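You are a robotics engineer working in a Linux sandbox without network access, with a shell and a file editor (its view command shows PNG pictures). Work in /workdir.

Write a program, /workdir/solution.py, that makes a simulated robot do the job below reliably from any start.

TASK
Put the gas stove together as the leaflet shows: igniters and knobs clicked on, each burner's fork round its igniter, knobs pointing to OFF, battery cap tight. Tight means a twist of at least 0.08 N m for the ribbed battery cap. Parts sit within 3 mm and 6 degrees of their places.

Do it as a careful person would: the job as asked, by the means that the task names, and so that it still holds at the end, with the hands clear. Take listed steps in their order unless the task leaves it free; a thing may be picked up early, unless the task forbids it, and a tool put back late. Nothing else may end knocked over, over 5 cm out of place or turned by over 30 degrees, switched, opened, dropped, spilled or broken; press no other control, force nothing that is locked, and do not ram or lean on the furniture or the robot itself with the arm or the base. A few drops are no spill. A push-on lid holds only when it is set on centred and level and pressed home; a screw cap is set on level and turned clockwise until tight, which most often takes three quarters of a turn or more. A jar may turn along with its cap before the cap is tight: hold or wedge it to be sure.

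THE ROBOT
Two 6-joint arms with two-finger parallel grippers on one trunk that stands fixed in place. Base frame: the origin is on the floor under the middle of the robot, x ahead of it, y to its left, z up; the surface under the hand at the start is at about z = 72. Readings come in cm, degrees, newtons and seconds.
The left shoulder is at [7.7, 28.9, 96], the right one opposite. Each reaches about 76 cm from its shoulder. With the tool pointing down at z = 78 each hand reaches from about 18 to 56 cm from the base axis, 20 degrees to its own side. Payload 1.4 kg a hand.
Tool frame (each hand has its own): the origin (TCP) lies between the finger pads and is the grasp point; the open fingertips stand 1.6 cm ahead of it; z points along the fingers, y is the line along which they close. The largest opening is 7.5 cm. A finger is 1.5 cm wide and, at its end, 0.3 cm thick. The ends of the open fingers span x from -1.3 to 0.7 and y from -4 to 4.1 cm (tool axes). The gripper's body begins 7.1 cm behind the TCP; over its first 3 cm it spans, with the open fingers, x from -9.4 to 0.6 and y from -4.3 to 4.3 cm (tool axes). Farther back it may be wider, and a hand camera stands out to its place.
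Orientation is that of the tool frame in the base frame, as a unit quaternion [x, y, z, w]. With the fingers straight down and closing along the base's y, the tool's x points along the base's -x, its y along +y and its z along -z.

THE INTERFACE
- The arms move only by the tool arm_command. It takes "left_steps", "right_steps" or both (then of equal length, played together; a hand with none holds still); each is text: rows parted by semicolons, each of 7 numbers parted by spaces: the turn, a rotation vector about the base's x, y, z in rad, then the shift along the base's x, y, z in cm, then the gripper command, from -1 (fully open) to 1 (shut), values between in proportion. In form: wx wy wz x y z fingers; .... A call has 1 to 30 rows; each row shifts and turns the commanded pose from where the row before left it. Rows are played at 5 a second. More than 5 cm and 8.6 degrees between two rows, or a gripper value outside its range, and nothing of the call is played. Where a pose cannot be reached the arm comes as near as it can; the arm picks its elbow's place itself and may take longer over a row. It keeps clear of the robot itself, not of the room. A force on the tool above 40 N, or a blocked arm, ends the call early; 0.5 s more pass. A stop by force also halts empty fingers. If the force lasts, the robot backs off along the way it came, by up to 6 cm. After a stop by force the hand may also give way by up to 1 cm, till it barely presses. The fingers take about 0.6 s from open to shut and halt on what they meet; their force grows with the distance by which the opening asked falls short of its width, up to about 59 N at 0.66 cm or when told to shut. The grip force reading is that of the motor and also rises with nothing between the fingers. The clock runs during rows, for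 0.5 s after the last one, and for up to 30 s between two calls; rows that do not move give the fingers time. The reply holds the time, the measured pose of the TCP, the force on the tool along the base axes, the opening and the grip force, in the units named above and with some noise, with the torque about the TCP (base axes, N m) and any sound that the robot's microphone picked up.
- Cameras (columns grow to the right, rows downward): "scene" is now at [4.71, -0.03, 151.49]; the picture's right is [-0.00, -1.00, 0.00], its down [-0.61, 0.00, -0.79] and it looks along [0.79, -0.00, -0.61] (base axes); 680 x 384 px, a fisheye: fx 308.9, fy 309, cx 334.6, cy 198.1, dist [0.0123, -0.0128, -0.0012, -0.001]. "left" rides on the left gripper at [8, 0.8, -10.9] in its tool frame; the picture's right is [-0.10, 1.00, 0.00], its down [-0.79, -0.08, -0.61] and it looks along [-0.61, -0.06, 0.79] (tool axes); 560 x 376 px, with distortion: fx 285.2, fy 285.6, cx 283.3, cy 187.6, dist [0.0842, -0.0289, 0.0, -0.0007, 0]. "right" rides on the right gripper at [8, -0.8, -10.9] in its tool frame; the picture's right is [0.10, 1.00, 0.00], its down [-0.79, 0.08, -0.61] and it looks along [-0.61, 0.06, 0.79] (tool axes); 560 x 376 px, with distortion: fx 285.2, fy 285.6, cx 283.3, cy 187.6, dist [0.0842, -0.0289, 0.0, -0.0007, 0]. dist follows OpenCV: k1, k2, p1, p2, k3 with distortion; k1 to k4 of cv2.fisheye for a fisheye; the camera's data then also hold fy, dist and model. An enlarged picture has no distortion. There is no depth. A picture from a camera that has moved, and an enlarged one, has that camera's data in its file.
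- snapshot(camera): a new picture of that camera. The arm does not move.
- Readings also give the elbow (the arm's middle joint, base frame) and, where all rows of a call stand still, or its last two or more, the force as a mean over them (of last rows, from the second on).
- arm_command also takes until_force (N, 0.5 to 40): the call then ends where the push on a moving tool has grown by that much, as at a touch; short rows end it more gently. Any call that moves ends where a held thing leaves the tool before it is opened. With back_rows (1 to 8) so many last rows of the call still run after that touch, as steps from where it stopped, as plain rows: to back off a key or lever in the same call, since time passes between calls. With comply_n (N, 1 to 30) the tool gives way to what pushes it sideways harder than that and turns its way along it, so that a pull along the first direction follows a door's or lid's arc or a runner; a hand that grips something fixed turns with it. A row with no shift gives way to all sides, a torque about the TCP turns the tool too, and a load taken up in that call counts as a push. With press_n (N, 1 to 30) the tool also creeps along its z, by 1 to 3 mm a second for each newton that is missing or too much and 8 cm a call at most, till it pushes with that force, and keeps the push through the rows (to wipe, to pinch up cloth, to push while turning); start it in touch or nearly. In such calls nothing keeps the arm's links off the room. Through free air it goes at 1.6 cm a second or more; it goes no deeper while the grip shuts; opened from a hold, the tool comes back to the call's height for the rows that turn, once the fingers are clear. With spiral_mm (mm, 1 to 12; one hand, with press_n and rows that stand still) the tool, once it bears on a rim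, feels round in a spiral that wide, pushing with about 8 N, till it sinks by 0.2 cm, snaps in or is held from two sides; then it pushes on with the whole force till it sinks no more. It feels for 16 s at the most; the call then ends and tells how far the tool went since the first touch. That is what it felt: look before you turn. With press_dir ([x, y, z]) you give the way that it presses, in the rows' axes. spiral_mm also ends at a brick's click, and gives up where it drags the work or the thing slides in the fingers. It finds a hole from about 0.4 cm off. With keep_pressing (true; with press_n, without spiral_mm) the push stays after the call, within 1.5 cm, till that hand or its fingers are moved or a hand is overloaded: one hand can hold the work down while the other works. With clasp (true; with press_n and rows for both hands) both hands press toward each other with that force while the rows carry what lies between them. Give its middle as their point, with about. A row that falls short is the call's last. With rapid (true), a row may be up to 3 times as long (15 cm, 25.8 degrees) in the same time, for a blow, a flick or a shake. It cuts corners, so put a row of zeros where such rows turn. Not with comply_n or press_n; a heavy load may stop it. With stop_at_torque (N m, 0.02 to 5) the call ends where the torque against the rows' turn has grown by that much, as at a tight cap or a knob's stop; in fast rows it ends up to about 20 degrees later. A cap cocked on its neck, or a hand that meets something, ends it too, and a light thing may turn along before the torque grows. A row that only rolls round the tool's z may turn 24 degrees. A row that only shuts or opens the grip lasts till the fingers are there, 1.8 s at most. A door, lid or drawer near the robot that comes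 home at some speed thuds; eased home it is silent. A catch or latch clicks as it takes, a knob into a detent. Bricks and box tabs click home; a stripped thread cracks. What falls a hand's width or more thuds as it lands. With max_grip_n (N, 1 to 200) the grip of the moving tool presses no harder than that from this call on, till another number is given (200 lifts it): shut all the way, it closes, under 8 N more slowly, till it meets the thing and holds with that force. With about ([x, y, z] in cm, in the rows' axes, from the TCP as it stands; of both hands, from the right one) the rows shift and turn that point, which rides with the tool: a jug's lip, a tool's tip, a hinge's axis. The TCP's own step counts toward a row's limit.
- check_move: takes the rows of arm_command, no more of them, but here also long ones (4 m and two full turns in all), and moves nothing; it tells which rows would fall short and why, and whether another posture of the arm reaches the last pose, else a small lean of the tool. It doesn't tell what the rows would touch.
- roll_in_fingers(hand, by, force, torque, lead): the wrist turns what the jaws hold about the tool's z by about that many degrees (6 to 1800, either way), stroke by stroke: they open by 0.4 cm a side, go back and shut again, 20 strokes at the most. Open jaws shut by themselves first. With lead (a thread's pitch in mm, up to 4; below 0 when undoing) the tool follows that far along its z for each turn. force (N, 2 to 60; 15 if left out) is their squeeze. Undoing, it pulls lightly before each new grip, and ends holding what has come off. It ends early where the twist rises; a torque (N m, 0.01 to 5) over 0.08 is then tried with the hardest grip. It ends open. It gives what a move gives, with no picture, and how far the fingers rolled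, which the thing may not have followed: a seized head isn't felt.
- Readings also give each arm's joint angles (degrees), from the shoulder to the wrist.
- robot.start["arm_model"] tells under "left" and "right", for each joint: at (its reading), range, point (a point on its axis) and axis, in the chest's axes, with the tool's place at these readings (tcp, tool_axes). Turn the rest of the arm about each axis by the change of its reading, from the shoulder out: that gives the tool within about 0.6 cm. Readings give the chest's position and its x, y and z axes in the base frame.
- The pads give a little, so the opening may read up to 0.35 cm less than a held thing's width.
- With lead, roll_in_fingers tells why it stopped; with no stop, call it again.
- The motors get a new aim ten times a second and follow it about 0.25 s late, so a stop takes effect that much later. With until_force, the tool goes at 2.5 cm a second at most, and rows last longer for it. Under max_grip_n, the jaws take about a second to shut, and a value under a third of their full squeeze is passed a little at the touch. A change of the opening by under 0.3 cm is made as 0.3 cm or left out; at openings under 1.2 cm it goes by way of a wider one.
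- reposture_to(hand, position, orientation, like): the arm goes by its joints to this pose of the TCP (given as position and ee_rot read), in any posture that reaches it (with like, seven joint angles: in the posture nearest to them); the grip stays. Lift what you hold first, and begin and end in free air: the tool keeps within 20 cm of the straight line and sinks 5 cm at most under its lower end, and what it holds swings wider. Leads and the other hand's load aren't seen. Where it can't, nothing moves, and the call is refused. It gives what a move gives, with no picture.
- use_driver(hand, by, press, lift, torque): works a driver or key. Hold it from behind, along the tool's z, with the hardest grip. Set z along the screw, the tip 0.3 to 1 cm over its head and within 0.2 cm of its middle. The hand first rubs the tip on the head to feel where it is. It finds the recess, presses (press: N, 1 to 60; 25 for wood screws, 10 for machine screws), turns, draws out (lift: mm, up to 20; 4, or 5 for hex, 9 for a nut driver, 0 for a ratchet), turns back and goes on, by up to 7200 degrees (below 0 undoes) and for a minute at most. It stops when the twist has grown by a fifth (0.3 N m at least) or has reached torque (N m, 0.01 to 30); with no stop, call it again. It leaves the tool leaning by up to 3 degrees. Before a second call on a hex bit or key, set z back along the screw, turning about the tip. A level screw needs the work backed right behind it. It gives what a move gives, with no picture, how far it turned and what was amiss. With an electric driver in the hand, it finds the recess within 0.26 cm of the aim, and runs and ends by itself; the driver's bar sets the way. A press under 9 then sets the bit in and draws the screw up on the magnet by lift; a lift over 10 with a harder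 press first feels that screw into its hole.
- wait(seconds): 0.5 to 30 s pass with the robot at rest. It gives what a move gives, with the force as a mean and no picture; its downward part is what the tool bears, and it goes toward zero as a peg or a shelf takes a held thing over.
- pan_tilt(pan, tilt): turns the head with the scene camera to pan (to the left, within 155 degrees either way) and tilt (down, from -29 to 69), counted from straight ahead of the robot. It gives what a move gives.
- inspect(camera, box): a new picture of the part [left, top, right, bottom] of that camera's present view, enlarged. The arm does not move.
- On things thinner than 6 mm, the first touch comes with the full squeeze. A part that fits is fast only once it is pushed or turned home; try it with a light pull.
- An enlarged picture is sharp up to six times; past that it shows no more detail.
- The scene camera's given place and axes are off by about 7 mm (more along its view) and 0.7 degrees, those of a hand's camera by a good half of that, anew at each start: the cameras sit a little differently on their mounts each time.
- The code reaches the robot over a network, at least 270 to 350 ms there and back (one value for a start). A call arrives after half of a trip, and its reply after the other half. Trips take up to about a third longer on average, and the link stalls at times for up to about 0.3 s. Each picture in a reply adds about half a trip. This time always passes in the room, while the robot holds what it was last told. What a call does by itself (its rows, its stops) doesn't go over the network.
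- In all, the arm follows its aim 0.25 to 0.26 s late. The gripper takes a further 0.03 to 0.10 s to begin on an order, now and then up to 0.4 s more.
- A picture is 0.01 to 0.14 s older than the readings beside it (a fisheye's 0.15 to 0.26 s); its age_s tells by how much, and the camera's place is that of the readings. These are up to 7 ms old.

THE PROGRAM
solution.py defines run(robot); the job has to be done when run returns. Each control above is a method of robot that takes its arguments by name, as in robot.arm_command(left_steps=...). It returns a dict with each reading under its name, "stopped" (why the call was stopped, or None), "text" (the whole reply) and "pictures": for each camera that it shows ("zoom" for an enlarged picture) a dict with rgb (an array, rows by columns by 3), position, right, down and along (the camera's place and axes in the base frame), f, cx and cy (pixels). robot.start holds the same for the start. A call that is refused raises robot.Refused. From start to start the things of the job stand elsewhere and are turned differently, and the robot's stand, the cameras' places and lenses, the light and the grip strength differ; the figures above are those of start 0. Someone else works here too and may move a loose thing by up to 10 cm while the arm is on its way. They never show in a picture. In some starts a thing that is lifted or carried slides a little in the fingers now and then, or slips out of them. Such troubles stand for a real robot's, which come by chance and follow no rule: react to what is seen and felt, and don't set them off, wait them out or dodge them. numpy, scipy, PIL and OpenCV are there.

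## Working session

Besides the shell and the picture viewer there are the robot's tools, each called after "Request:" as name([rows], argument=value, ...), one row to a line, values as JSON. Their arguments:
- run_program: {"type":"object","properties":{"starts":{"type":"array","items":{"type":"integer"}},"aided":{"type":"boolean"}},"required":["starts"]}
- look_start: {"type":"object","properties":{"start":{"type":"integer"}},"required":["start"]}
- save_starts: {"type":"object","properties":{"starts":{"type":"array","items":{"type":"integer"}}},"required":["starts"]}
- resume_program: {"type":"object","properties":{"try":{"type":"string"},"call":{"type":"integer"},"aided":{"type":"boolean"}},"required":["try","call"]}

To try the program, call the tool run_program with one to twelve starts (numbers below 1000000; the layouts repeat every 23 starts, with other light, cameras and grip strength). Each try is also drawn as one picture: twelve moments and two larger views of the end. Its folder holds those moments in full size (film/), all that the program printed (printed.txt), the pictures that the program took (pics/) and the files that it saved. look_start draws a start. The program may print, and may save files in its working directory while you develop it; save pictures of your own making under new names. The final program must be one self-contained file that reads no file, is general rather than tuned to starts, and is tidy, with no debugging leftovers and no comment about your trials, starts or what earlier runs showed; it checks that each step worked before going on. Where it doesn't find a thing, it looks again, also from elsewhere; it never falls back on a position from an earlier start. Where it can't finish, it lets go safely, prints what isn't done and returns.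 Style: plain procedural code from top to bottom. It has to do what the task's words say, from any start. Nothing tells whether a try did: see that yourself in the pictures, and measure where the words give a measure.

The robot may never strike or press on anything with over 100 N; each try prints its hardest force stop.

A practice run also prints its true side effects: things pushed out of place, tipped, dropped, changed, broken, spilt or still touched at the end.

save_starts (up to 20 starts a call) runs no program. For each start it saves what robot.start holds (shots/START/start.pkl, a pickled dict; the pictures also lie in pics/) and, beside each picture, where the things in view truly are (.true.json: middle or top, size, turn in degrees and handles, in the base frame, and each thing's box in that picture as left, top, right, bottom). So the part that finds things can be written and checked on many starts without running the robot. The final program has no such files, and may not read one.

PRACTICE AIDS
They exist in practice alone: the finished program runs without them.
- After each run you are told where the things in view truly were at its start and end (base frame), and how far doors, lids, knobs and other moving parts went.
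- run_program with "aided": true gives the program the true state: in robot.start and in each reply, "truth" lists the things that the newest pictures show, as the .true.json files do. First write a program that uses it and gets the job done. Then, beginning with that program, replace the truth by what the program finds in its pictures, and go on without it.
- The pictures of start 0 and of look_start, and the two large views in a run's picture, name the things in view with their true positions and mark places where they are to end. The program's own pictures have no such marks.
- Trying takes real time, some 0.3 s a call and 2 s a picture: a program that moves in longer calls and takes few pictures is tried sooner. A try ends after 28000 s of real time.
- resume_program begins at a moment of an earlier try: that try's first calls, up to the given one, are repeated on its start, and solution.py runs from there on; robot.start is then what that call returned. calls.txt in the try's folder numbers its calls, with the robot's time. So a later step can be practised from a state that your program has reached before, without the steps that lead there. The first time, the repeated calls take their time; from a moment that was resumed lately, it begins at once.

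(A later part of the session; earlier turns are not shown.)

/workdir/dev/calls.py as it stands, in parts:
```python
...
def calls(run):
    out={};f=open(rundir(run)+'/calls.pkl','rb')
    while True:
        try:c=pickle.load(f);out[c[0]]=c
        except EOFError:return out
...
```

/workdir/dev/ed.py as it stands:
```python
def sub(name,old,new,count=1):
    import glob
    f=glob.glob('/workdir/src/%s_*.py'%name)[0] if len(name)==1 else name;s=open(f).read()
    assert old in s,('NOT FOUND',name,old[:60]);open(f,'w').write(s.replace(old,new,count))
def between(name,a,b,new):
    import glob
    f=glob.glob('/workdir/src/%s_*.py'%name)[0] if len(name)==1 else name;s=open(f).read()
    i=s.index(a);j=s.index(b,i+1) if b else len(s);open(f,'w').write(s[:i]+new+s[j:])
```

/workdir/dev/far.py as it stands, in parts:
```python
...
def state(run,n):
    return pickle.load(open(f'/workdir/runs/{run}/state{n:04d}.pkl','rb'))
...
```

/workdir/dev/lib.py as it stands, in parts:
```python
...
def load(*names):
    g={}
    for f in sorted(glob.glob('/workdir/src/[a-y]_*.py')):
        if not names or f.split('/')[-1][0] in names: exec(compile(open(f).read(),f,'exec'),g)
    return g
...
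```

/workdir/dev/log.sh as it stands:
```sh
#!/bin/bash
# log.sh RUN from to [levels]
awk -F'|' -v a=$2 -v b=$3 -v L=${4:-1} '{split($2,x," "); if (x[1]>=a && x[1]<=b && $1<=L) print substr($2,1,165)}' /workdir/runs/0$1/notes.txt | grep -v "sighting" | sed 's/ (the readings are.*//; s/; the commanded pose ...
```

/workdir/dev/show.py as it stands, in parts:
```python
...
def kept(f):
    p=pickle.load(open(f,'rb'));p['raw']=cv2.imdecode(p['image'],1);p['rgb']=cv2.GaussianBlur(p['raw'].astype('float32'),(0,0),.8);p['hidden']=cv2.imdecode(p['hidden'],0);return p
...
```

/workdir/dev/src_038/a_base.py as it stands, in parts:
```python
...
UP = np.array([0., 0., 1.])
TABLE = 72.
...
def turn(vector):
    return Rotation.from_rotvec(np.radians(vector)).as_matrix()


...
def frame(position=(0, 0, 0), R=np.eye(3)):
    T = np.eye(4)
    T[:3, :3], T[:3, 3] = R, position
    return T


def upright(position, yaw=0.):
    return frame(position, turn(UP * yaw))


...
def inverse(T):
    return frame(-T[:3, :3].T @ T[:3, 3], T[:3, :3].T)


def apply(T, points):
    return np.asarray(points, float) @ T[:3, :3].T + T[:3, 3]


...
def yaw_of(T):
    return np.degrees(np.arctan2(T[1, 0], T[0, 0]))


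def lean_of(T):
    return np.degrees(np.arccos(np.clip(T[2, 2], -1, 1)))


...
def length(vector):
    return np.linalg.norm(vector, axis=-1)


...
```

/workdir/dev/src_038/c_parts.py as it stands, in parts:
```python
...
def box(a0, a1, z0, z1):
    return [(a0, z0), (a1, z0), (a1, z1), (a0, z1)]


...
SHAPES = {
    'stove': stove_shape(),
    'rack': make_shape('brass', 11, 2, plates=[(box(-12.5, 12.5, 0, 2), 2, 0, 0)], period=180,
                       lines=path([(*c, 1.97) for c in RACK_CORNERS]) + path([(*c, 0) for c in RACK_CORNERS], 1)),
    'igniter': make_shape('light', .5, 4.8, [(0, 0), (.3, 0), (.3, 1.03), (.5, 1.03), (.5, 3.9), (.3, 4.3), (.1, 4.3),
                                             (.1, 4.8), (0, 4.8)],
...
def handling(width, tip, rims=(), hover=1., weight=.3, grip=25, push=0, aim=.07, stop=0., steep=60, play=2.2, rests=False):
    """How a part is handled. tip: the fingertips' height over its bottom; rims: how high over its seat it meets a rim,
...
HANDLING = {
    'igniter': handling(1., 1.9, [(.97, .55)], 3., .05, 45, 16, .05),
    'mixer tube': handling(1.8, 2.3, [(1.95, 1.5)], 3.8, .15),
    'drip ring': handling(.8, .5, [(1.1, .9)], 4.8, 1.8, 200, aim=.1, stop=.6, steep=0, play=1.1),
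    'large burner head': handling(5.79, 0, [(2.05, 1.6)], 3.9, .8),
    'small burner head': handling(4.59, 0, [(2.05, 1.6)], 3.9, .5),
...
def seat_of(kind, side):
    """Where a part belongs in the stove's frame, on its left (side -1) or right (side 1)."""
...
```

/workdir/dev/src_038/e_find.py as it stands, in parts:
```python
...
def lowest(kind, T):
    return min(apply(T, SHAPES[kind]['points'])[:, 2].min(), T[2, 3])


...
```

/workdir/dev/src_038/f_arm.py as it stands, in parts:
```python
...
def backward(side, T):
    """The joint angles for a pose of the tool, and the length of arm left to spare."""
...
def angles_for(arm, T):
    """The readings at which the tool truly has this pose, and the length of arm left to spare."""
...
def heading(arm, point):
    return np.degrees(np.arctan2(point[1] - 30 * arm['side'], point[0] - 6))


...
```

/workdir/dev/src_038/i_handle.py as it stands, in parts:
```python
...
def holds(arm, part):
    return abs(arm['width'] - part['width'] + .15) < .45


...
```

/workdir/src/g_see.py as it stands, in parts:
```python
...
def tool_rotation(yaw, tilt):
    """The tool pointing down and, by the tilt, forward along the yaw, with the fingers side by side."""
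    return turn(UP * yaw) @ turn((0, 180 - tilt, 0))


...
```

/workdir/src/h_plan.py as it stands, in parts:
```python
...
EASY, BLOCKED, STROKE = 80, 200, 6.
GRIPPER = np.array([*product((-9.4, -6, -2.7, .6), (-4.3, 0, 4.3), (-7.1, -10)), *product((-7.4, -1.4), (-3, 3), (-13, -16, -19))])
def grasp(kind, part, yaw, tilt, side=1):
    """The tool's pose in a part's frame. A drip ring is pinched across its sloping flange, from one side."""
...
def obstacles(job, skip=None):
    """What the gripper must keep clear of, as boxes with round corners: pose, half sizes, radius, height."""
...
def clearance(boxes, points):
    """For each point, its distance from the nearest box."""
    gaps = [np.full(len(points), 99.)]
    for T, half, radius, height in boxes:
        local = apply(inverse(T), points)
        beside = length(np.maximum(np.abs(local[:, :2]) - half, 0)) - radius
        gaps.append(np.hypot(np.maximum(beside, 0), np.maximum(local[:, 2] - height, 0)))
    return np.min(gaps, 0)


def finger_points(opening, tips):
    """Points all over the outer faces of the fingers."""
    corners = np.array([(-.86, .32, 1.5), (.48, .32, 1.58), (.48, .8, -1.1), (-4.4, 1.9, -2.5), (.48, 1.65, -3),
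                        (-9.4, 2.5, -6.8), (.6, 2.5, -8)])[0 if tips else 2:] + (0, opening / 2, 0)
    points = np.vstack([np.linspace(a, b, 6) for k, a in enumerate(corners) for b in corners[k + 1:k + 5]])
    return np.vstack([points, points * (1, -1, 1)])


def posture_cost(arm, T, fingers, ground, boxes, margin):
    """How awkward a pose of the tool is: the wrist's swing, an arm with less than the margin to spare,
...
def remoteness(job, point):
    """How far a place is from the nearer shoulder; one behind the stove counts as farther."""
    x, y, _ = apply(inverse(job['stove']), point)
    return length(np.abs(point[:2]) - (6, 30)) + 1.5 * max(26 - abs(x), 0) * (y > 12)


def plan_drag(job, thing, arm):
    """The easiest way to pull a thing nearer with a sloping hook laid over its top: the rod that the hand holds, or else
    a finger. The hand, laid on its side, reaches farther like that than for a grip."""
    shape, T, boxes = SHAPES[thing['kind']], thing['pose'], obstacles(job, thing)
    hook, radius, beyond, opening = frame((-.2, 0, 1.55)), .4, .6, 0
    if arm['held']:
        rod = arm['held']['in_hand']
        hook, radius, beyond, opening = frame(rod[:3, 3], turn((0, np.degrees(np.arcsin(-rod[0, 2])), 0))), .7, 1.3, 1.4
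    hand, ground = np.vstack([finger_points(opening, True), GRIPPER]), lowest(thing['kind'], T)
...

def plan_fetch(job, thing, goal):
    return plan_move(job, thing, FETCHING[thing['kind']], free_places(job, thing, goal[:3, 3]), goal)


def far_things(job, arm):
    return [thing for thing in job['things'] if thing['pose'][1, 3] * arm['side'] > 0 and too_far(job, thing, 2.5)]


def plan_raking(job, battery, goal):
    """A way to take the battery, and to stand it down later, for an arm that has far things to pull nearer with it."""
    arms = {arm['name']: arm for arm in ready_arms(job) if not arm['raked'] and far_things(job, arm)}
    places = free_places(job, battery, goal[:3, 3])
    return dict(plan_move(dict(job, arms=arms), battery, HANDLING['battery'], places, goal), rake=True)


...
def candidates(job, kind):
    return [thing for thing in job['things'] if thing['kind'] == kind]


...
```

View /workdir/runs/039_start40/film.png

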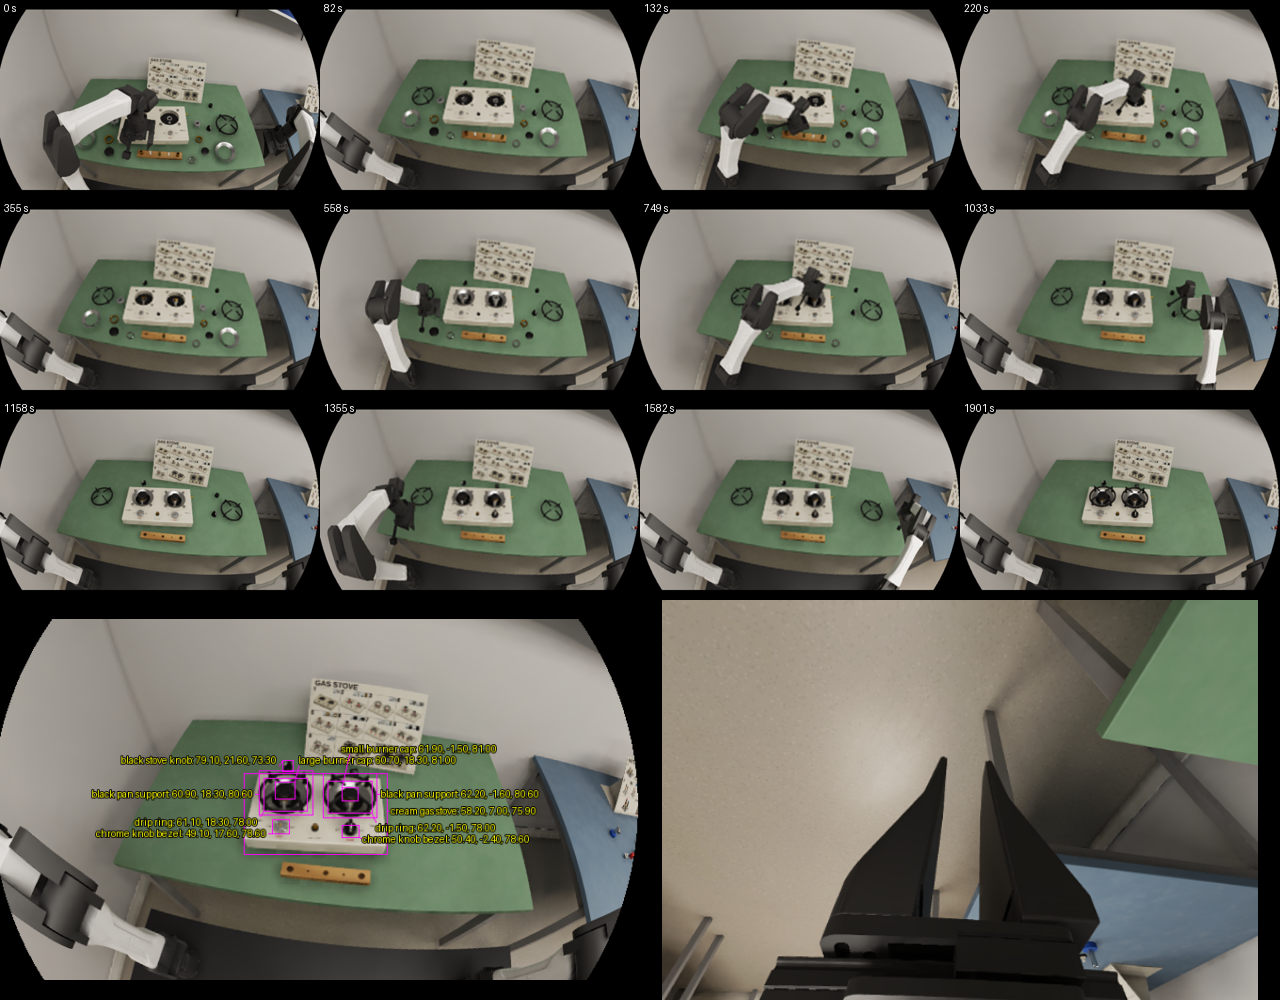

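```bash
cd /workdir; dev/log.sh 39_start40 880 1000 2 | cut -c1-160; cd dev; python - <<E
from fallen import *
f=open('/workdir/runs/039_start40/calls.pkl','rb')
while 1:
    n,name,k,r=pickle.load(f)
    if n in (654,655,656,657,658,892,893,894,895,896,897,898,899,900,901,902): print(n,name,len(k.get('right_steps','').split(';')),r['right_position'],r['right_width'],r['right_wrist_force'],r['right_joint angles'],r.get('stopped'),r.get('heard'))
    if n>905:break
E
```

```text
882 stove 0.72 [-0.11,-0.1,0.15,0.08,0.17,0.2]
883 seated pan support 0.86 [0.05,-0.06,-0.01,0.03,-0.08,-0.07]
883    truth 
883 ==  19 pan support 1 t 2348
883 plan pan support False 68.46 right 40.00
887 thing pan support 0.97 [0.42,0.26,-0.08,-0.21,-0.22,-0.25] -0.24
889 thing pan support 0.89 [-0.01,0.04,-0.02,-0.,-0.08,-0.03] -0.27
890 settled 1 off 0.10 dz -1.17 turn [1.44,0.37,0.17]
891 down [-0.94,0.92,-0.11,0.08,0.06,-0.01] [-1.4,0.9,1.6]
893 gripped 0.55 [-0.17,-1.25,-0.09,0.05,-0.05,-0.1] gap -0.04
894 STOP stopped in row 5 (right hand): the held thing left the tool
894 SETBACK stopped in row 5 (right hand): the held thing left the tool
898 SETBACK the right arm does not get where it is sent
902 SETBACK the right arm does not get where it is sent
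906 SETBACK the right arm does not get where it is sent
911 held 0.31 [-2.13,-0.2,-1.16,0.17,0.14,-0.08]
911 held 0.33 [1.73,3.94,-0.45,0.57,0.01,0.29]
911 held 0.32 [-0.53,44.52,1.35,-0.26,-0.09,0.49]
916 SETBACK the pan support has slid in the fingers
921 plan pan support False 68.69 right 40.00
923 thing pan support 0.96 [0.05,0.06,-0.66,-1.85,0.93,0.03] -0.24
923 plan pan support False 68.44 right 40.00
925 thing pan support 0.96 [-0.11,-0.12,-0.16,-0.06,-0.15,0.04] -0.20
927 thing pan support 0.88 [0.04,0.1,-0.04,-0.04,-0.13,-0.11] -0.31
928 settled 1 off 0.14 dz -1.28 turn [0.8,1.48,-0.07]
929 down [-0.29,-0.2,0.13,0.07,0.2,0.16] [-1.6,0.7,1.5]
931 gripped 0.55 [-0.22,0.,0.22,0.21,-0.11,0.02] gap 0.15
932 STOP stopped in row 5 (right hand): the held thing left the tool
932 SETBACK stopped in row 5 (right hand): the held thing left the tool
936 SETBACK the right arm does not get where it is sent
941 held 0.30 [0.89,2.22,1.99,0.17,0.22,0.18]
941 held 0.35 [0.01,7.04,2.83,-0.25,0.2,0.36]
941 held 0.30 [3.18,28.45,0.47,-0.24,-0.13,0.2]
946 SETBACK the pan support has slid in the fingers
951 plan pan support False 68.37 right 40.00
953 thing pan support 0.94 [0.02,0.03,0.51,-1.84,0.36,0.04] -0.27
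953 plan pan support False 68.65 right 40.00
955 thing pan support 0.94 [-0.05,-0.23,-0.22,-0.06,-0.31,0.07] -0.21
957 thing pan support 0.88 [0.08,0.14,-0.02,-0.06,-0.01,-0.09] -0.29
958 settled 1 off 0.10 dz -0.96 turn [1.4,1.1,-0.]
959 down [-0.89,0.19,0.06,0.04,0.11,-0.13] [-3.2,1.9,1.]
961 gripped 0.55 [-0.43,-0.67,0.44,0.,-0.09,-0.18] gap -0.14
964 held 0.78 [0.16,-0.03,-0.41,-0.03,-0.03,0.09]
964 held 0.76 [0.16,-0.05,-0.42,-0.04,-0.02,0.09]
964 held 0.79 [0.17,-0.03,-0.42,-0.04,-0.02,0.09]
965 stove 0.76 [0.36,-0.11,-0.22,0.24,-0.04,0.08]
971 settled 5 off 0.09 dz -2.14 turn [-0.02,1.74,0.13]
971    aimed off [0.47,-0.04,2.59] turn [-0.75,-1.57,-0.13] F [-2.,-1.,-5.] w 0.55 
973 stove 0.75 [0.23,0.05,0.09,0.07,0.24,-0.01]
973    entered off [0.05,-0.35,1.22] turn [-0.58,-0.18,-0.41] F [-6.,-3.,0.] w 0.55 
975 held 0.76 [0.12,3.2,-0.07,0.32,-0.03,-0.57]
975 held 0.77 [0.12,3.24,-0.08,0.33,-0.03,-0.61]
975 held 0.77 [0.13,3.26,-0.08,0.34,-0.03,-0.61]
981 settled 4 off 0.09 dz -0.27 turn [0.48,0.15,0.22]
981    aimed off [0.03,0.07,0.72] turn [-0.5,0.08,-0.22] F [4.,1.,-4.] w 0.55 
983 stove 0.63 [0.29,-0.04,0.11,0.08,0.12,-0.04]
983    entered off [-0.23,0.14,0.41] turn [-0.5,0.89,-0.28] F [0.,-0.,-1.] w 0.55 
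985 held 0.76 [0.14,-0.06,-0.05,-0.,0.01,0.03]
985 held 0.76 [0.14,-0.06,-0.05,-0.,0.01,0.04]
985 held 0.76 [0.14,-0.06,-0.06,-0.01,0.01,0.04]
990 settled 4 off 0.10 dz -1.81 turn [-0.17,1.25,0.16]
990    aimed off [0.61,0.02,2.26] turn [-0.4,-1.19,-0.16] F [-3.,-1.,-5.] w 0.55 
992 stove 0.73 [0.24,0.1,0.02,0.12,0.08,-0.01]
992    entered off [-0.12,0.03,-0.01] turn [-0.51,1.01,-0.3] F [-1.,-0.,-1.] w 0.55 
996 stove 0.83 [0.24,-0.1,-0.04,0.12,0.01,0.06]
997 seated pan support 0.85 [-0.07,0.1,-0.1,-0.04,-0.04,-0.08]
997    truth 
997 ==  end t 2567
654 arm_command 2 [73.07, -31.59, 73.22] 2.79 [-1.8, -0.7, 2.6] [1.1, 78.5, 0.0, 48.3, 1.6, 102.9, 11.1] None None
655 arm_command 4 [73.33, -31.61, 76.26] 2.79 [7.4, 0.1, -2.4] [1.1, 74.9, 0.0, 48.7, 4.5, 103.0, 11.0] None None
656 arm_command 25 [66.0, -9.14, 88.87] 0.0 [1.4, -0.1, 0.5] [20.6, 51.5, 0.0, 64.6, 11.9, 97.6, 8.1] stopped in row 12 (right hand): the held thing left the tool; the commanded pose is now the measured one thudTraceback (most recent call last):
  File "<stdin>", line 5, in <module>
KeyError: 'right_position'
```

```bash
cd /workdir/dev; python - <<E
from fallen import *
f=open('/workdir/runs/039_start40/calls.pkl','rb')
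while 1:
    n,name,k,r=pickle.load(f)
    if n in range(892,917) and 'right_position' in r: print(n,name,len(k.get('right_steps','').split(';')),r['right_position'],r['right_width'],r['right_wrist_force'],r['right_joint angles'],r.get('stopped'),r.get('heard'))
    if n in (894,): print(r['text'])
    if n>917:break
fs=sorted(glob.glob('/workdir/runs/039_start40/k08[89]*')+glob.glob('/workdir/runs/039_start40/k09[01]*'));print(fs)
sel=[f for f in fs if kept(f)['tag'] in('setback','held')][:6]
ims=[cv2.resize(kept(f)['raw'],(420,282)) for f in sel];ims+=[ims[0]*0]*(6-len(ims))
cv2.imwrite('/tmp/a.png',np.vstack([np.hstack(ims[:3]),np.hstack(ims[3:])])[...,::-1]);print(sel)
E
```

```text
892 arm_command 1 [57.79, -43.5, 76.45] 0.55 [-1.6, 0.5, 2.6] [-20.4, 60.6, 0.0, 64.8, 35.6, 60.3, -47.7] None None
893 arm_command 2 [57.79, -43.5, 76.45] 0.55 [-2.4, 0.8, 2.1] [-20.4, 60.6, 0.0, 64.8, 35.5, 60.3, -47.7] None None
894 arm_command 5 [58.75, -43.62, 81.39] 0.0 [0.3, 0.3, -2.8] [-20.4, 56.5, 0.0, 61.7, 40.5, 59.7, -47.7] stopped in row 5 (right hand): the held thing left the tool; the commanded pose is now the measured one None
clock: 1731.1
left_position: [7.84, 52.95, 101.73]
left_ee_rot: [-0.677, 0.735, 0.013, 0.01]
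left_wrist_force: [-0.9, -1.6, 1.0]
left_mean force: [0.15, -0.64, 0.77]
left_wrist_torque: [-0.08, 0.01, 0.0]
left_width: 1.75
left_grasp_force: 0.0
left_joint angles: [-85.2, -0.8, 0.0, 96.6, 82.2, 90.3, 0.1]
left_elbow: [6.12, 31.58, 122.4]
right_position: [58.75, -43.62, 81.39]
right_ee_rot: [-0.271, 0.91, 0.113, 0.292]
right_wrist_force: [0.3, 0.3, -2.8]
right_mean force: [-0.31, -0.02, -4.73]
right_wrist_torque: [-0.04, 0.06, -0.01]
right_width: 0.0
right_grasp_force: 43.3
right_joint angles: [-20.4, 56.5, 0.0, 61.7, 40.5, 59.7, -47.7]
right_elbow: [28.48, -38.41, 110.61]
right joints allow a turn about the tool's z of: [170.0, -70.0]
chest position: [0.02, 0.01, 96.0]
chest axes: [[1.0, 0.0, 0.0], [0.0, 1.0, 0.0], [0.0, 0.0, 1.0]]
head pan, tilt: [7.3, 52.0]
stops so far: 1, the hardest at 40 N
stopped in row 5 (right hand): the held thing left the tool; the commanded pose is now the measured one
896 arm_command 6 [60.85, -44.2, 88.28] 0.0 [-3.8, 1.2, -1.9] [-20.2, 59.1, 0.0, 41.5, 56.0, 59.7, -47.6] None None
897 reposture_to 1 [61.08, -44.26, 88.49] 0.0 [1.7, -1.0, -2.7] [-20.2, 59.1, 0.0, 41.1, 55.8, 59.5, -47.7] None None
898 arm_command 18 [60.81, -3.88, 88.65] 0.0 [2.0, 0.4, 1.0] [22.6, 58.7, 0.0, 44.0, 40.7, 74.7, -18.6] None None
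900 arm_command 6 [61.16, -3.74, 94.53] 0.0 [0.1, -0.2, 0.5] [22.6, 65.7, 0.0, 17.2, 59.1, 74.7, -18.5] None None
901 reposture_to 1 [61.79, -3.42, 96.05] 0.0 [-0.8, 0.0, -2.0] [22.6, 64.9, 0.0, 16.6, 57.4, 74.5, -18.3] None None
902 arm_command 9 [61.16, -4.24, 88.98] 0.0 [0.4, 0.0, 2.4] [22.2, 57.9, 0.0, 45.0, 39.5, 74.8, -18.4] None None
904 arm_command 6 [61.31, -4.27, 95.1] 0.0 [-1.2, -0.2, 0.5] [22.1, 64.7, 0.0, 18.0, 58.9, 74.8, -18.5] None None
905 reposture_to 1 [62.06, -3.84, 97.26] 0.0 [-0.8, -1.1, -1.9] [22.2, 63.6, 0.0, 16.9, 57.1, 74.6, -18.4] None None
906 arm_command 9 [61.13, -4.23, 88.86] 0.0 [0.7, -0.4, 2.3] [22.2, 59.0, 0.0, 42.9, 41.2, 74.8, -18.4] None None
908 arm_command 6 [61.26, -4.23, 95.2] 0.0 [-2.1, -1.0, -0.7] [22.1, 64.4, 0.0, 18.4, 58.7, 74.8, -18.5] None None
909 reposture_to 1 [61.94, -3.9, 96.33] 0.0 [0.6, -0.2, -2.6] [22.2, 65.0, 0.0, 15.9, 58.0, 74.6, -18.4] None None
910 arm_command 9 [60.65, -4.38, 88.41] 0.0 [-1.2, -0.6, 0.9] [22.2, 57.4, 0.0, 46.8, 39.3, 74.8, -18.4] None None
912 arm_command 23 [59.08, -44.28, 79.78] 0.0 [-0.6, -0.4, 2.1] [-21.0, 57.9, 0.0, 63.4, 36.1, 59.2, -47.7] None None
913 arm_command 4 [58.57, -44.2, 77.56] 0.0 [-3.6, 1.7, 1.2] [-21.2, 60.5, 0.0, 63.1, 35.8, 59.0, -47.7] None None
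914 arm_command 1 [58.53, -44.23, 77.57] 0.0 [3.4, -1.1, 0.0] [-21.3, 60.3, 0.0, 63.4, 35.6, 59.1, -47.6] None None
915 arm_command 2 [58.43, -44.2, 77.5] 1.81 [3.8, -1.9, 0.8] [-21.2, 60.3, 0.0, 63.6, 35.6, 59.1, -47.6] None None
916 arm_command 4 [58.36, -44.21, 81.11] 1.81 [-0.6, 1.3, -2.3] [-21.2, 56.9, 0.0, 61.6, 40.9, 59.1, -47.6] None None
['/workdir/runs/039_start40/k0882_267.pkl', '/workdir/runs/039_start40/k0883_268.pkl', '/workdir/runs/039_start40/k0887_269.pkl', '/workdir/runs/039_start40/k0889_270.pkl', '/workdir/runs/039_start40/k0895_271.pkl', '/workdir/runs/039_start40/k0899_272.pkl', '/workdir/runs/039_start40/k0903_273.pkl', '/workdir/runs/039_start40/k0907_274.pkl', '/workdir/runs/039_start40/k0911_275.pkl', '/workdir/runs/039_start40/k0917_276.pkl']
['/workdir/runs/039_start40/k0895_271.pkl', '/workdir/runs/039_start40/k0899_272.pkl', '/workdir/runs/039_start40/k0903_273.pkl', '/workdir/runs/039_start40/k0907_274.pkl', '/workdir/runs/039_start40/k0911_275.pkl', '/workdir/runs/039_start40/k0917_276.pkl']
```

View /tmp/a.png

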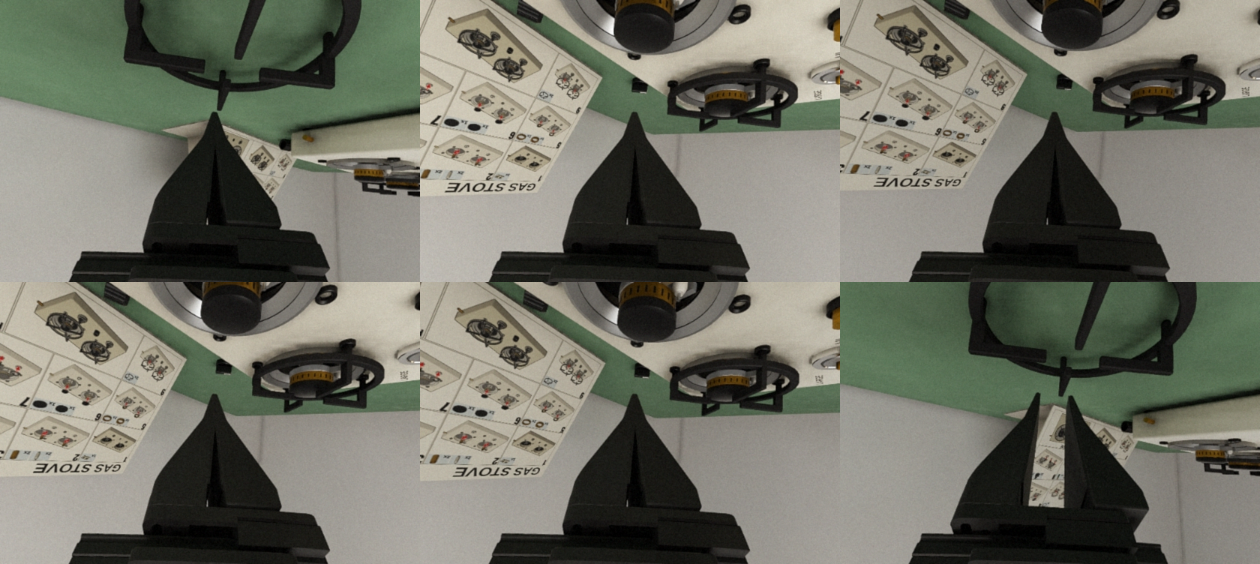

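```bash
cd /workdir/dev; python - <<E
from ed import *
sub('i',"return abs(arm['width'] - part['width'] + .15) < .45","return abs(arm['width'] - part['width'] + .15) < min(.45, part['width'] / 2)")
E
cat > rk.py <<E
from fallen import *
from far import state
import inspect
def parts(arm,T,fingers,ground,boxes,margin):
    q, spare = angles_for(arm, T)
    camera = apply(T, [arm['mount'][:3, 3], arm['mount'][:3, 3] + (-1, 0, -2.5)])
    higher = [box for box in boxes if box[0][2, 3] + box[3] > ground + .1]
    cs=[clearance([b],apply(T,fingers)).min() for b in higher];k=int(np.argmin(cs));j=clearance(higher,apply(T,fingers)).argmin()
    return np.round([spare,clearance(boxes, camera).min() - 1.9, camera[:, 2].min() - TABLE - 1.3, min(cs),apply(T, fingers[fingers[:, 2] < -4])[:, 2].min() - ground],2),q.round(),higher[k][0][:3,3].round(1),fingers[j].round(1)
if __name__=='__main__':
  for run,n in (('039_start40',469),('035_start17',399)):
    job=state(run,n);arm=job['arms']['left'];arm['raked']=False;job['arms']['right']['raked']=False;job.setdefault('fallen',[])
    print([(t['kind'],t['pose'][:3,3].round(1)) for t in job['things']],job['stove'][:3,3],yaw_of(job['stove']))
    bat=(candidates(job,'battery') or [dict(kind='battery',pose=upright((38.5,3,72.6)))])[0]
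    p=plan_raking(job,bat,job['stove']@seat_of('battery',0));print(p['cost'],p['arm']['name'],180-lean_of(p['grasp']))
    th=far_things(job,arm)[0]
    for tilt in (0,10,20,30,40,50):
        arm['held']=dict(HANDLING['battery'],kind='battery',in_hand=inverse(grasp('battery',HANDLING['battery'],0,tilt)))
        d=plan_drag(job,th,arm);print(tilt,d['cost'],d.get('dev'))
        if 'dev' in d:
            S=th['pose']@d['grasp'];hand=np.vstack([finger_points(1.4, True), GRIPPER]);tip=apply(S,d['hook'][:3,3])
            En=frame(d['pull']+UP*(72+d['low']-tip[2]))@S
            for T in (S,En): print('    ',parts(arm,T,hand,TABLE,obstacles(job,th),1.5))
    arm['held']=None
E
python rk.py; grep -n "plan\|rake" ../runs/039_start40/notes.txt | sed -n '/|4[6-9][0-9] /p'
```

```text
[('pan support', array([ 60.4, -42.2,  72. ])), ('pan support', array([61.7, 48. , 72. ])), ('rack', array([37.7,  3.6, 72. ])), ('battery', array([37.7,  3.6, 72.6])), ('battery cap', array([ 78.1, -33.2,  72. ])), ('knob', array([78.3, 20.7, 72. ])), ('knob', array([ 57.7, -28.9,  72. ]))] [57.05057904  7.26070363 72.        ] -86.29361136819884
10.270181320790977 left 4.999999999999915
0 291.1328402523586 (34, -16, -22, 75, np.float64(3.4), np.float64(1.0))
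     (array([1.02, 3.81, 9.07, 0.24, 5.73]), array([  7.,  83.,  37.,   5.,  75., -85.]), array([57.1,  7.3, 72. ]), array([-2.7, -4.3, -7.1]))
     (array([5.34, 5.1 , 8.11, 0.  , 4.77]), array([  3.,  71.,  66., -11.,  72., -87.]), array([57.1,  7.3, 72. ]), array([-4.4, -2.6, -2.5]))
10 102.23768761105784 (42, -8, -68, -90, np.float64(7.0), np.float64(0.3))
     (array([0.33, 2.7 , 9.86, 0.67, 6.69]), array([ 5., 86., 27., 18., 91., 83.]), array([57.1,  7.3, 72. ]), array([ 0.6,  4.3, -7.1]))
     (array([1.22, 0.69, 9.4 , 0.21, 6.23]), array([-1., 81., 39., 11., 87., 79.]), array([57.1,  7.3, 72. ]), array([ 0.6,  4.3, -7.1]))
20 274.7037598999686 (38, -16, -68, -108, np.float64(7.5), np.float64(1.4))
     (array([ 1.38,  4.08, 10.88,  0.39,  5.97]), array([ 6., 80., 40., 11., 95., 96.]), array([60.1, 17.5, 77.1]), array([ 0.6,  4.3, -7.1]))
     (array([ 1.54,  2.34, 10.32,  0.08,  5.4 ]), array([-0., 80., 42.,  9., 91., 92.]), array([57.1,  7.3, 72. ]), array([-2.7,  4.3, -7.1]))
30 271.93775149561657 (34, -24, -45, -108, np.float64(6.3), np.float64(1.6))
     (array([1.61, 3.  , 9.8 , 0.21, 6.2 ]), array([ 6., 80., 43.,  6., 98., 93.]), array([57.1,  7.3, 72. ]), array([ 0.6,  4.3, -7.1]))
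     (array([3.29, 0.33, 8.91, 0.  , 5.31]), array([ 0., 75., 55., -2., 94., 89.]), array([57.1,  7.3, 72. ]), array([ 0.6,  2.5, -5.2]))
40 291.44301988263953 (38, -32, -45, -108, np.float64(7.1), np.float64(0.9))
     (array([0.9 , 2.19, 8.99, 0.55, 6.65]), array([  8.,  82.,  35.,  13., 104.,  87.]), array([57.1,  7.3, 72. ]), array([ 0.6,  4.3, -7.1]))
     (array([1.98, 0.61, 8.22, 0.  , 5.88]), array([  2.,  78.,  46.,   6., 100.,  83.]), array([57.1,  7.3, 72. ]), array([ 0.6,  4.3, -7.1]))
50 336.2468512467012 (42, 32, -22, 90, np.float64(1.3), np.float64(0.9))
     (array([0.93, 3.23, 5.61, 0.21, 5.16]), array([  3.,  85.,  36.,  -2.,  62., -70.]), array([57.1,  7.3, 72. ]), array([  0.6,  -4.3, -10. ]))
     (array([6.64, 1.93, 4.87, 0.  , 4.42]), array([  4.,  69.,  73., -23.,  63., -70.]), array([57.1,  7.3, 72. ]), array([-3. , -2. , -0.9]))
[('pan support', array([ 60.5, -40.3,  72. ])), ('pan support', array([61.6, 49.9, 72. ])), ('rack', array([37.7,  5.6, 72. ])), ('battery cap', array([ 78.2, -31.3,  72. ])), ('knob', array([ 57.8, -27.1,  72. ])), ('knob', array([78.2, 22.6, 72. ]))] [57.03329274  9.06844842 72.        ] -86.18815289703744
9.54263804759768 left 4.999999999999915
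0 300.2173584591672 (30, -24, 0, 60, np.float64(2.3), np.float64(0.9))
     (array([0.89, 4.21, 6.34, 0.44, 5.21]), array([  4.,  85.,  35.,   2.,  67., -74.]), array([57. ,  9.1, 72. ]), array([-2.7, -4.3, -7.1]))
     (array([5.95, 2.61, 5.25, 0.  , 4.12]), array([  1.,  70.,  69., -17.,  64., -76.]), array([57. ,  9.1, 72. ]), array([-3.7, -2.3, -1.7]))
10 136.4694003373657 (42, -16, -68, 75, np.float64(7.4), np.float64(0.4))
     (array([0.42, 4.41, 8.98, 0.37, 6.44]), array([  6.,  85.,  28.,  18.,  67., -86.]), array([57. ,  9.1, 72. ]), array([ 0.6, -4.3, -7.1]))
     (array([0.56, 6.14, 8.52, 0.75, 5.98]), array([ -0.,  84.,  31.,  19.,  63., -91.]), array([57. ,  9.1, 72. ]), array([ 0.6, -4.3, -7.1]))
20 278.1121399715671 (38, -16, -68, -108, np.float64(7.4), np.float64(1.3))
     (array([ 1.29,  3.95, 10.75,  0.31,  5.97]), array([ 6., 81., 39., 11., 96., 98.]), array([57. ,  9.1, 72. ]), array([-7.4,  3. , -5.1]))
     (array([ 1.64,  2.26, 10.18,  0.08,  5.4 ]), array([ 0., 80., 43.,  9., 92., 94.]), array([57. ,  9.1, 72. ]), array([-2.7,  4.3, -7.1]))
30 270.32196309550716 (34, -32, -45, -108, np.float64(6.9), np.float64(1.4))
     (array([1.45, 2.39, 9.62, 0.21, 6.2 ]), array([ 4., 81., 41.,  6., 92., 87.]), array([57. ,  9.1, 72. ]), array([ 0.6,  4.3, -7.1]))
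     (array([2.24, 0.12, 8.73, 0.  , 5.31]), array([-2., 79., 48.,  1., 87., 84.]), array([57. ,  9.1, 72. ]), array([ 0.6,  2.9, -6. ]))
40 288.09228902503634 (50, 16, -22, 60, np.float64(1.5), np.float64(1.0))
     (array([0.99, 0.94, 2.92, 0.43, 5.59]), array([  4.,  86.,  36.,  -9.,  68., -46.]), array([57. ,  9.1, 72. ]), array([ 0.6, -4.3, -7.1]))
     (array([6.72, 2.25, 2.4 , 0.  , 5.06]), array([  3.,  69.,  73., -29.,  67., -47.]), array([57. ,  9.1, 72. ]), array([ 0.2, -2.1, -2.1]))
50 328.6303366790349 (42, 32, -22, 90, np.float64(1.3), np.float64(1.1))
     (array([1.05, 3.4 , 5.39, 0.21, 5.16]), array([  4.,  85.,  37.,  -4.,  64., -69.]), array([57. ,  9.1, 72. ]), array([  0.6,  -4.3, -10. ]))
     (array([6.76, 2.15, 4.65, 0.  , 4.42]), array([  5.,  69.,  73., -25.,  64., -68.]), array([57. ,  9.1, 72. ]), array([-3. , -2. , -0.9]))
616:1|483 rake 304.35 (38, -8, -45, 90, np.float64(4.7), np.float64(0.7))
```

```bash
cd /workdir/dev; python - <<E
from rk import *
job=state('039_start40',469);arm=job['arms']['left']
th=far_things(job,arm)[0]
for stroke in (6,4.5,3.2):
    g['STROKE']=stroke
    for tilt in (0,5,10,15,20,30):
        arm['held']=dict(HANDLING['battery'],kind='battery',in_hand=inverse(grasp('battery',HANDLING['battery'],0,tilt)))
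        t=time.time();d=plan_drag(job,th,arm);print(stroke,tilt,round(d['cost']),d.get('dev'),round(time.time()-t,1))
E
```

```text
6 0 291 (34, -16, -22, 75, np.float64(3.4), np.float64(1.0)) 2.7
6 5 139 (42, -16, -68, 75, np.float64(7.5), np.float64(0.4)) 1.8
6 10 102 (42, -8, -68, -90, np.float64(7.0), np.float64(0.3)) 2.0
6 15 291 (42, -8, -68, -90, np.float64(7.0), np.float64(0.6)) 3.2
6 20 275 (38, -16, -68, -108, np.float64(7.5), np.float64(1.4)) 3.0
6 30 272 (34, -24, -45, -108, np.float64(6.3), np.float64(1.6)) 3.3
4.5 0 305 (34, -16, -22, 75, np.float64(4.4), np.float64(1.0)) 2.8
4.5 5 303 (34, -8, 0, 75, np.float64(3.1), np.float64(1.0)) 2.9
4.5 10 120 (42, -8, -68, -90, np.float64(7.1), np.float64(0.3)) 1.8
4.5 15 304 (42, -8, -68, -90, np.float64(7.1), np.float64(0.6)) 3.3
4.5 20 287 (38, -16, -68, -108, np.float64(7.4), np.float64(1.4)) 3.2
4.5 30 284 (34, -32, -45, -108, np.float64(7.1), np.float64(1.5)) 3.6
3.2 0 317 (34, -16, -22, 75, np.float64(5.2), np.float64(1.0)) 2.8
3.2 5 312 (34, -8, 0, 75, np.float64(4.3), np.float64(1.0)) 3.0
3.2 10 136 (42, -8, -68, -90, np.float64(7.1), np.float64(0.3)) 1.7
3.2 15 315 (38, -16, -68, -108, np.float64(7.4), np.float64(1.3)) 3.5
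3.2 20 300 (38, -16, -68, -108, np.float64(7.4), np.float64(1.4)) 4.0
3.2 30 145 (46, -16, -68, -90, np.float64(7.4), np.float64(0.5)) 2.5
```

```bash
cd /workdir/dev; cat > rk2.py <<E
from rk import *
from scipy.optimize import differential_evolution as de
job=state('039_start40',469);arm=job['arms']['left']
thing=far_things(job,arm)[0]
shape, T, boxes = SHAPES[thing['kind']], thing['pose'], obstacles(job, thing)
def ev(x,tilt,stroke,low,full=False):
    slope,swing,aside,roll=x
    rod=inverse(grasp('battery',HANDLING['battery'],0,tilt))
    hook, radius, beyond, opening = frame(rod[:3, 3], turn((0, np.degrees(np.arcsin(-rod[0, 2])), 0))), .7, 1.3, 1.4
    hand, ground = np.vstack([finger_points(opening, True), GRIPPER]), 72
    top = np.r_[apply(T, UP * shape['height'] / 2)[:2], ground + shape['height']]
    outline = apply(T, shape['points']) - top
    ahead = heading(arm, top) + swing
    pull = turn(UP * (ahead + aside)) @ (-1, 0, 0)
    normal = pull - UP * np.cos(np.radians(aside)) / np.tan(np.radians(slope))
    normal /= length(normal)
    touch = top + pull * (outline @ normal).min() / (pull @ normal)
    gain = remoteness(job, top) - remoteness(job, top + pull * 6)
    R = tool_rotation(ahead, 90 - slope) @ turn(UP * roll)
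    tip = touch - normal * (radius + .15) - pull * abs(aside) / 160 + R[:, 2] * beyond
    start = frame(tip, R) @ inverse(hook)
    end = frame(pull * stroke + UP * (ground + radius + low - tip[2])) @ start
    a,b=(parts(arm,P,hand,TABLE,boxes,1.5) for P in (start,end))
    if full: return a,b,gain,tip[2]-72
    return -min(a[0].min(),b[0].min())+max(2-gain,0)+max(abs(a[1][5])-112,0)
for tilt in (0,10,20,30):
  for stroke,low in ((6,.9),(4,.9),(4,1.4)):
    r=de(ev,[(25,55),(-45,45),(-90,90),(-120,120)],args=(tilt,stroke,low),maxiter=18,popsize=12,seed=0,polish=False)
    a,b,gain,tz=ev(r.x,tilt,stroke,low,True)
    print(tilt,stroke,low,round(-r.fun,2),r.x.round(),a[0],b[0],round(gain,1),round(tz,2))
E
python rk2.py
```

```text
0 6 0.9 0.42 [ 42. -18. -68.  80.] [ 0.47  4.98 10.95  0.45  6.74] [ 0.48  8.16 10.51  0.42  6.3 ] 9.0 2.04
0 4 0.9 0.27 [ 42. -14. -77.  74.] [ 0.54  3.63 10.19  0.59  6.56] [0.41 5.4  9.85 0.27 6.23] 8.4 1.93
0 4 1.4 0.56 [ 41. -14. -69.  77.] [ 0.57  4.05 10.48  0.56  6.57] [ 1.    5.94 10.52  0.6   6.61] 9.5 2.06
10 6 0.9 0.47 [ 42. -12. -73.  82.] [0.59 4.61 9.94 0.47 6.51] [0.49 7.44 9.56 0.81 6.13] 9.1 1.98
10 4 0.9 0.43 [ 43.  -6. -77. -91.] [ 0.47  3.06 10.04  0.48  6.7 ] [0.67 1.66 9.73 0.43 6.39] 9.4 1.91
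10 4 1.4 0.66 [ 41.  -7. -71. -98.] [ 0.67  3.86 10.76  0.66  6.17] [ 1.21  2.59 10.82  0.82  6.23] 10.0 2.04
20 6 0.9 0.63 [  41.  -15.  -70. -107.] [ 0.63  4.28 11.08  0.69  6.47] [ 0.85  3.04 10.62  0.66  6.01] 9.3 2.06
20 4 0.9 0.68 [  41.  -13.  -73. -108.] [ 0.69  4.38 11.18  0.69  6.37] [ 0.85  3.61 10.76  0.68  5.95] 9.1 2.03
20 4 1.4 -0.0 [  28.  -20.   21. -113.] [ 1.22  2.75 10.66  0.    4.26] [ 5.    0.38 10.03  0.    3.63] 7.5 2.73
30 6 0.9 -0.0 [  33.  -16.   38. -105.] [1.17 2.3  9.1  0.   5.98] [6.5  0.75 8.15 0.   5.03] 3.8 2.55
30 4 0.9 0.46 [  41.  -28.  -58. -106.] [0.46 3.07 9.98 0.79 7.01] [0.58 1.73 9.39 0.46 6.42] 9.2 2.19
30 4 1.4 0.72 [  37.  -25.  -57. -113.] [ 0.85  4.02 10.82  0.72  6.55] [ 1.19  3.01 10.61  0.79  6.34] 9.5 2.31
```

```bash
cd /workdir/dev; cp ../src/h_plan.py /tmp/h_old.py; python - <<'E'
from ed import *
sub('h',"""    \"\"\"For each point, its distance from the nearest box.\"\"\"
    gaps = [np.full(len(points), 99.)]
    for T, half, radius, height in boxes:
        local = apply(inverse(T), points)
        beside = length(np.maximum(np.abs(local[:, :2]) - half, 0)) - radius
        gaps.append(np.hypot(np.maximum(beside, 0), np.maximum(local[:, 2] - height, 0)))
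""","""    \"\"\"For each point, its distance from the nearest box; below zero within one.\"\"\"
    gaps = [np.full(len(points), 99.)]
    for T, half, radius, height in boxes:
        local = apply(inverse(T), points)
        out, above = np.abs(local[:, :2]) - half, local[:, 2] - height
        beside = length(np.maximum(out, 0)) + np.minimum(out.max(1), 0) - radius
        gaps.append(np.hypot(np.maximum(beside, 0), np.maximum(above, 0)) + np.minimum(np.maximum(beside, above), 0))
""")
between('h',"def plan_drag(","def plan_fetch(",'''def drag_way(job, thing, arm, boxes, slope, swing, aside, roll):
    """A way to pull a thing nearer with a sloping hook laid over its top: the rod that the hand holds, or else a finger.
    The hand is swung from its arm's heading and rolled onto its side; the pull goes aside from the hand's line."""
    shape, T = SHAPES[thing['kind']], thing['pose']
    hook, radius, beyond, opening = frame((-.2, 0, 1.55)), .4, .6, 0
    if arm['held']:
        rod = arm['held']['in_hand']
        hook, radius, beyond, opening = frame(rod[:3, 3], turn((0, np.degrees(np.arcsin(-rod[0, 2])), 0))), .7, 1.3, 1.4
    ground = lowest(thing['kind'], T)
    top = np.r_[apply(T, UP * shape['height'] / 2)[:2], ground + shape['height']]
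    ahead = heading(arm, top) + swing
    pull, R = turn(UP * (ahead + aside)) @ (-1, 0, 0), tool_rotation(ahead, 90 - slope) @ turn(UP * roll)
    normal = pull - UP * np.cos(np.radians(aside)) / np.tan(np.radians(slope))
    normal /= length(normal)
    touch = top + pull * ((apply(T, shape['points']) - top) @ normal).min() / (pull @ normal)
    tip = touch - normal * (radius + .15) - pull * abs(aside) / 160 + R[:, 2] * beyond
    start = frame(tip, R) @ inverse(hook)
    spare, gain = backward(arm['side'], start)[1], remoteness(job, top) - remoteness(job, top + pull * STROKE)
    if spare < -.5 or gain < 2:
        return dict(cost=np.inf)
    end = frame(pull * STROKE + UP * (ground + radius + .9 - tip[2])) @ start
    room = clearance(boxes, top - UP * shape['height'] + np.outer((.3, .65, 1), pull * STROKE)).min() - shape['radius']
    cost = 90 - 1.5 * slope + abs(aside) / 3 - 5 * gain + 15 * max(2.5 - room, 0) + BLOCKED * (room < .3)
    cost += abs(abs(roll) - 90) * (not arm['held']) + 12 * max(3 - spare, 0)
    cost += sum(posture_cost(arm, pose, np.vstack([finger_points(opening, True), GRIPPER]), TABLE, boxes, 1.5) for pose in (start, end))
    return dict(cost=cost, thing=thing, arm=arm, hook=hook, pull=pull * STROKE, grasp=inverse(T) @ start, low=radius + .9,
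                dev=np.round((slope, swing, aside, roll, room, angles_for(arm, start)[1]), 1),  # dev
                part=handling(0, shape['height'] - .8, play=0), fetch=True)


def plan_drag(job, thing, arm):
    """The easiest such way, drawn at random and narrowed in rounds. A hand on its side reaches farther than for a grip."""
    random, boxes, low, high = np.random.default_rng(0), obstacles(job, thing), np.array([30, -32, -72, -48]), (50, 32, 72, 48)
    way = lambda x: drag_way(job, thing, arm, boxes, *x[:3], x[3] + np.copysign(60, x[3]))
    tries = random.uniform(low, high, (2500, 4))
    for scale in (.08, .05, .03, 0):
        best = np.array(sorted(tries, key=lambda x: way(x)['cost'])[:20])
        tries = np.vstack([best, np.clip(np.repeat(best, 12, 0) + random.normal(size=(240, 4)) * scale * (high - low), low, high)])
    return way(best[0])


''')
E
cat > rk3.py <<E
from rk import *
src=open('/tmp/h_old.py').read();exec(src[src.index('def plan_drag('):src.index('def plan_fetch(')].replace('plan_drag','old_drag'),g)
for run,n in (('039_start40',469),('035_start17',399),('039_start34',451),('039_start18',435),('039_start19',421)):
  job=state(run,n);job.setdefault('fallen',[])
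  for arm in job['arms'].values():
    for th in far_things(job,arm):
      for tilt in (0,5,15,30) if n in (469,399) and arm['side']>0 else (10,):
        arm['held']=dict(HANDLING['battery'],kind='battery',in_hand=inverse(grasp('battery',HANDLING['battery'],0,tilt)))
        t=time.time();d=plan_drag(job,th,arm);t=time.time()-t;o=g['old_drag'](job,th,arm);print(run,th['kind'],th['pose'][:2,3].round(),tilt,round(d['cost']),d.get('dev'),round(t,1),'old',round(o['cost']),o['dev'][:4])
      arm['held']=None
E
python rk3.py
```

```text
039_start40 knob [78. 21.] 0 97 [ 39.7 -17.6 -62.   77.1   7.3   0.8] 10.6 old 328 (38, -24, -45, 75)
039_start40 knob [78. 21.] 5 97 [ 40.7 -12.7 -66.2  82.6   7.3   0.9] 11.7 old 139 (42, -16, -68, 75)
039_start40 knob [78. 21.] 15 74 [  39.8  -11.9  -66.5 -102.5    7.2    0.9] 13.7 old 291 (42, -8, -68, -90)
039_start40 knob [78. 21.] 30 89 [  38.9  -27.6  -42.4 -107.4    6.4    0.4] 14.2 old 290 (38, -24, -45, -108)
039_start40 battery cap [ 78. -33.] 10 37 [ 30.1  -3.4  -2.5 -78.2   5.6   1.2] 15.2 old 48 (30, -8, 0, -90)
035_start17 knob [78. 23.] 0 93 [ 39.4 -20.1 -60.6  75.4   7.3   0.8] 11.7 old 327 (38, -24, -45, 75)
035_start17 knob [78. 23.] 5 90 [ 39.8 -14.7 -69.6  80.5   7.4   1.2] 12.2 old 136 (42, -16, -68, 75)
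035_start17 knob [78. 23.] 15 74 [  39.6   -9.7  -72.  -102.6    7.3    1.1] 14.1 old 293 (42, -8, -68, -90)
035_start17 knob [78. 23.] 30 86 [  38.8  -25.8  -50.2 -108.     6.8    0.5] 13.8 old 290 (38, -32, -45, -108)
035_start17 battery cap [ 78. -31.] 10 36 [ 30.   -5.1  -6.3 -79.3   5.9   1.4] 14.1 old 40 (30, -8, 0, -90)
039_start34 knob [78. 32.] 10 20 [  30.    -7.   -18.1 -103.6    6.1    1.9] 11.6 old 22 (30, -8, -22, -108)
039_start18 knob [ 76. -19.] 10 7 [35.5  4.6 11.5 88.   4.1  2.9] 15.6 old 14 (34, 8, 0, 90)
039_start19 battery cap [ 78. -23.] 10 35 [33.2  2.5 27.6 62.4  2.6  3.1] 16.5 old 39 (34, 8, 22, 60)
```

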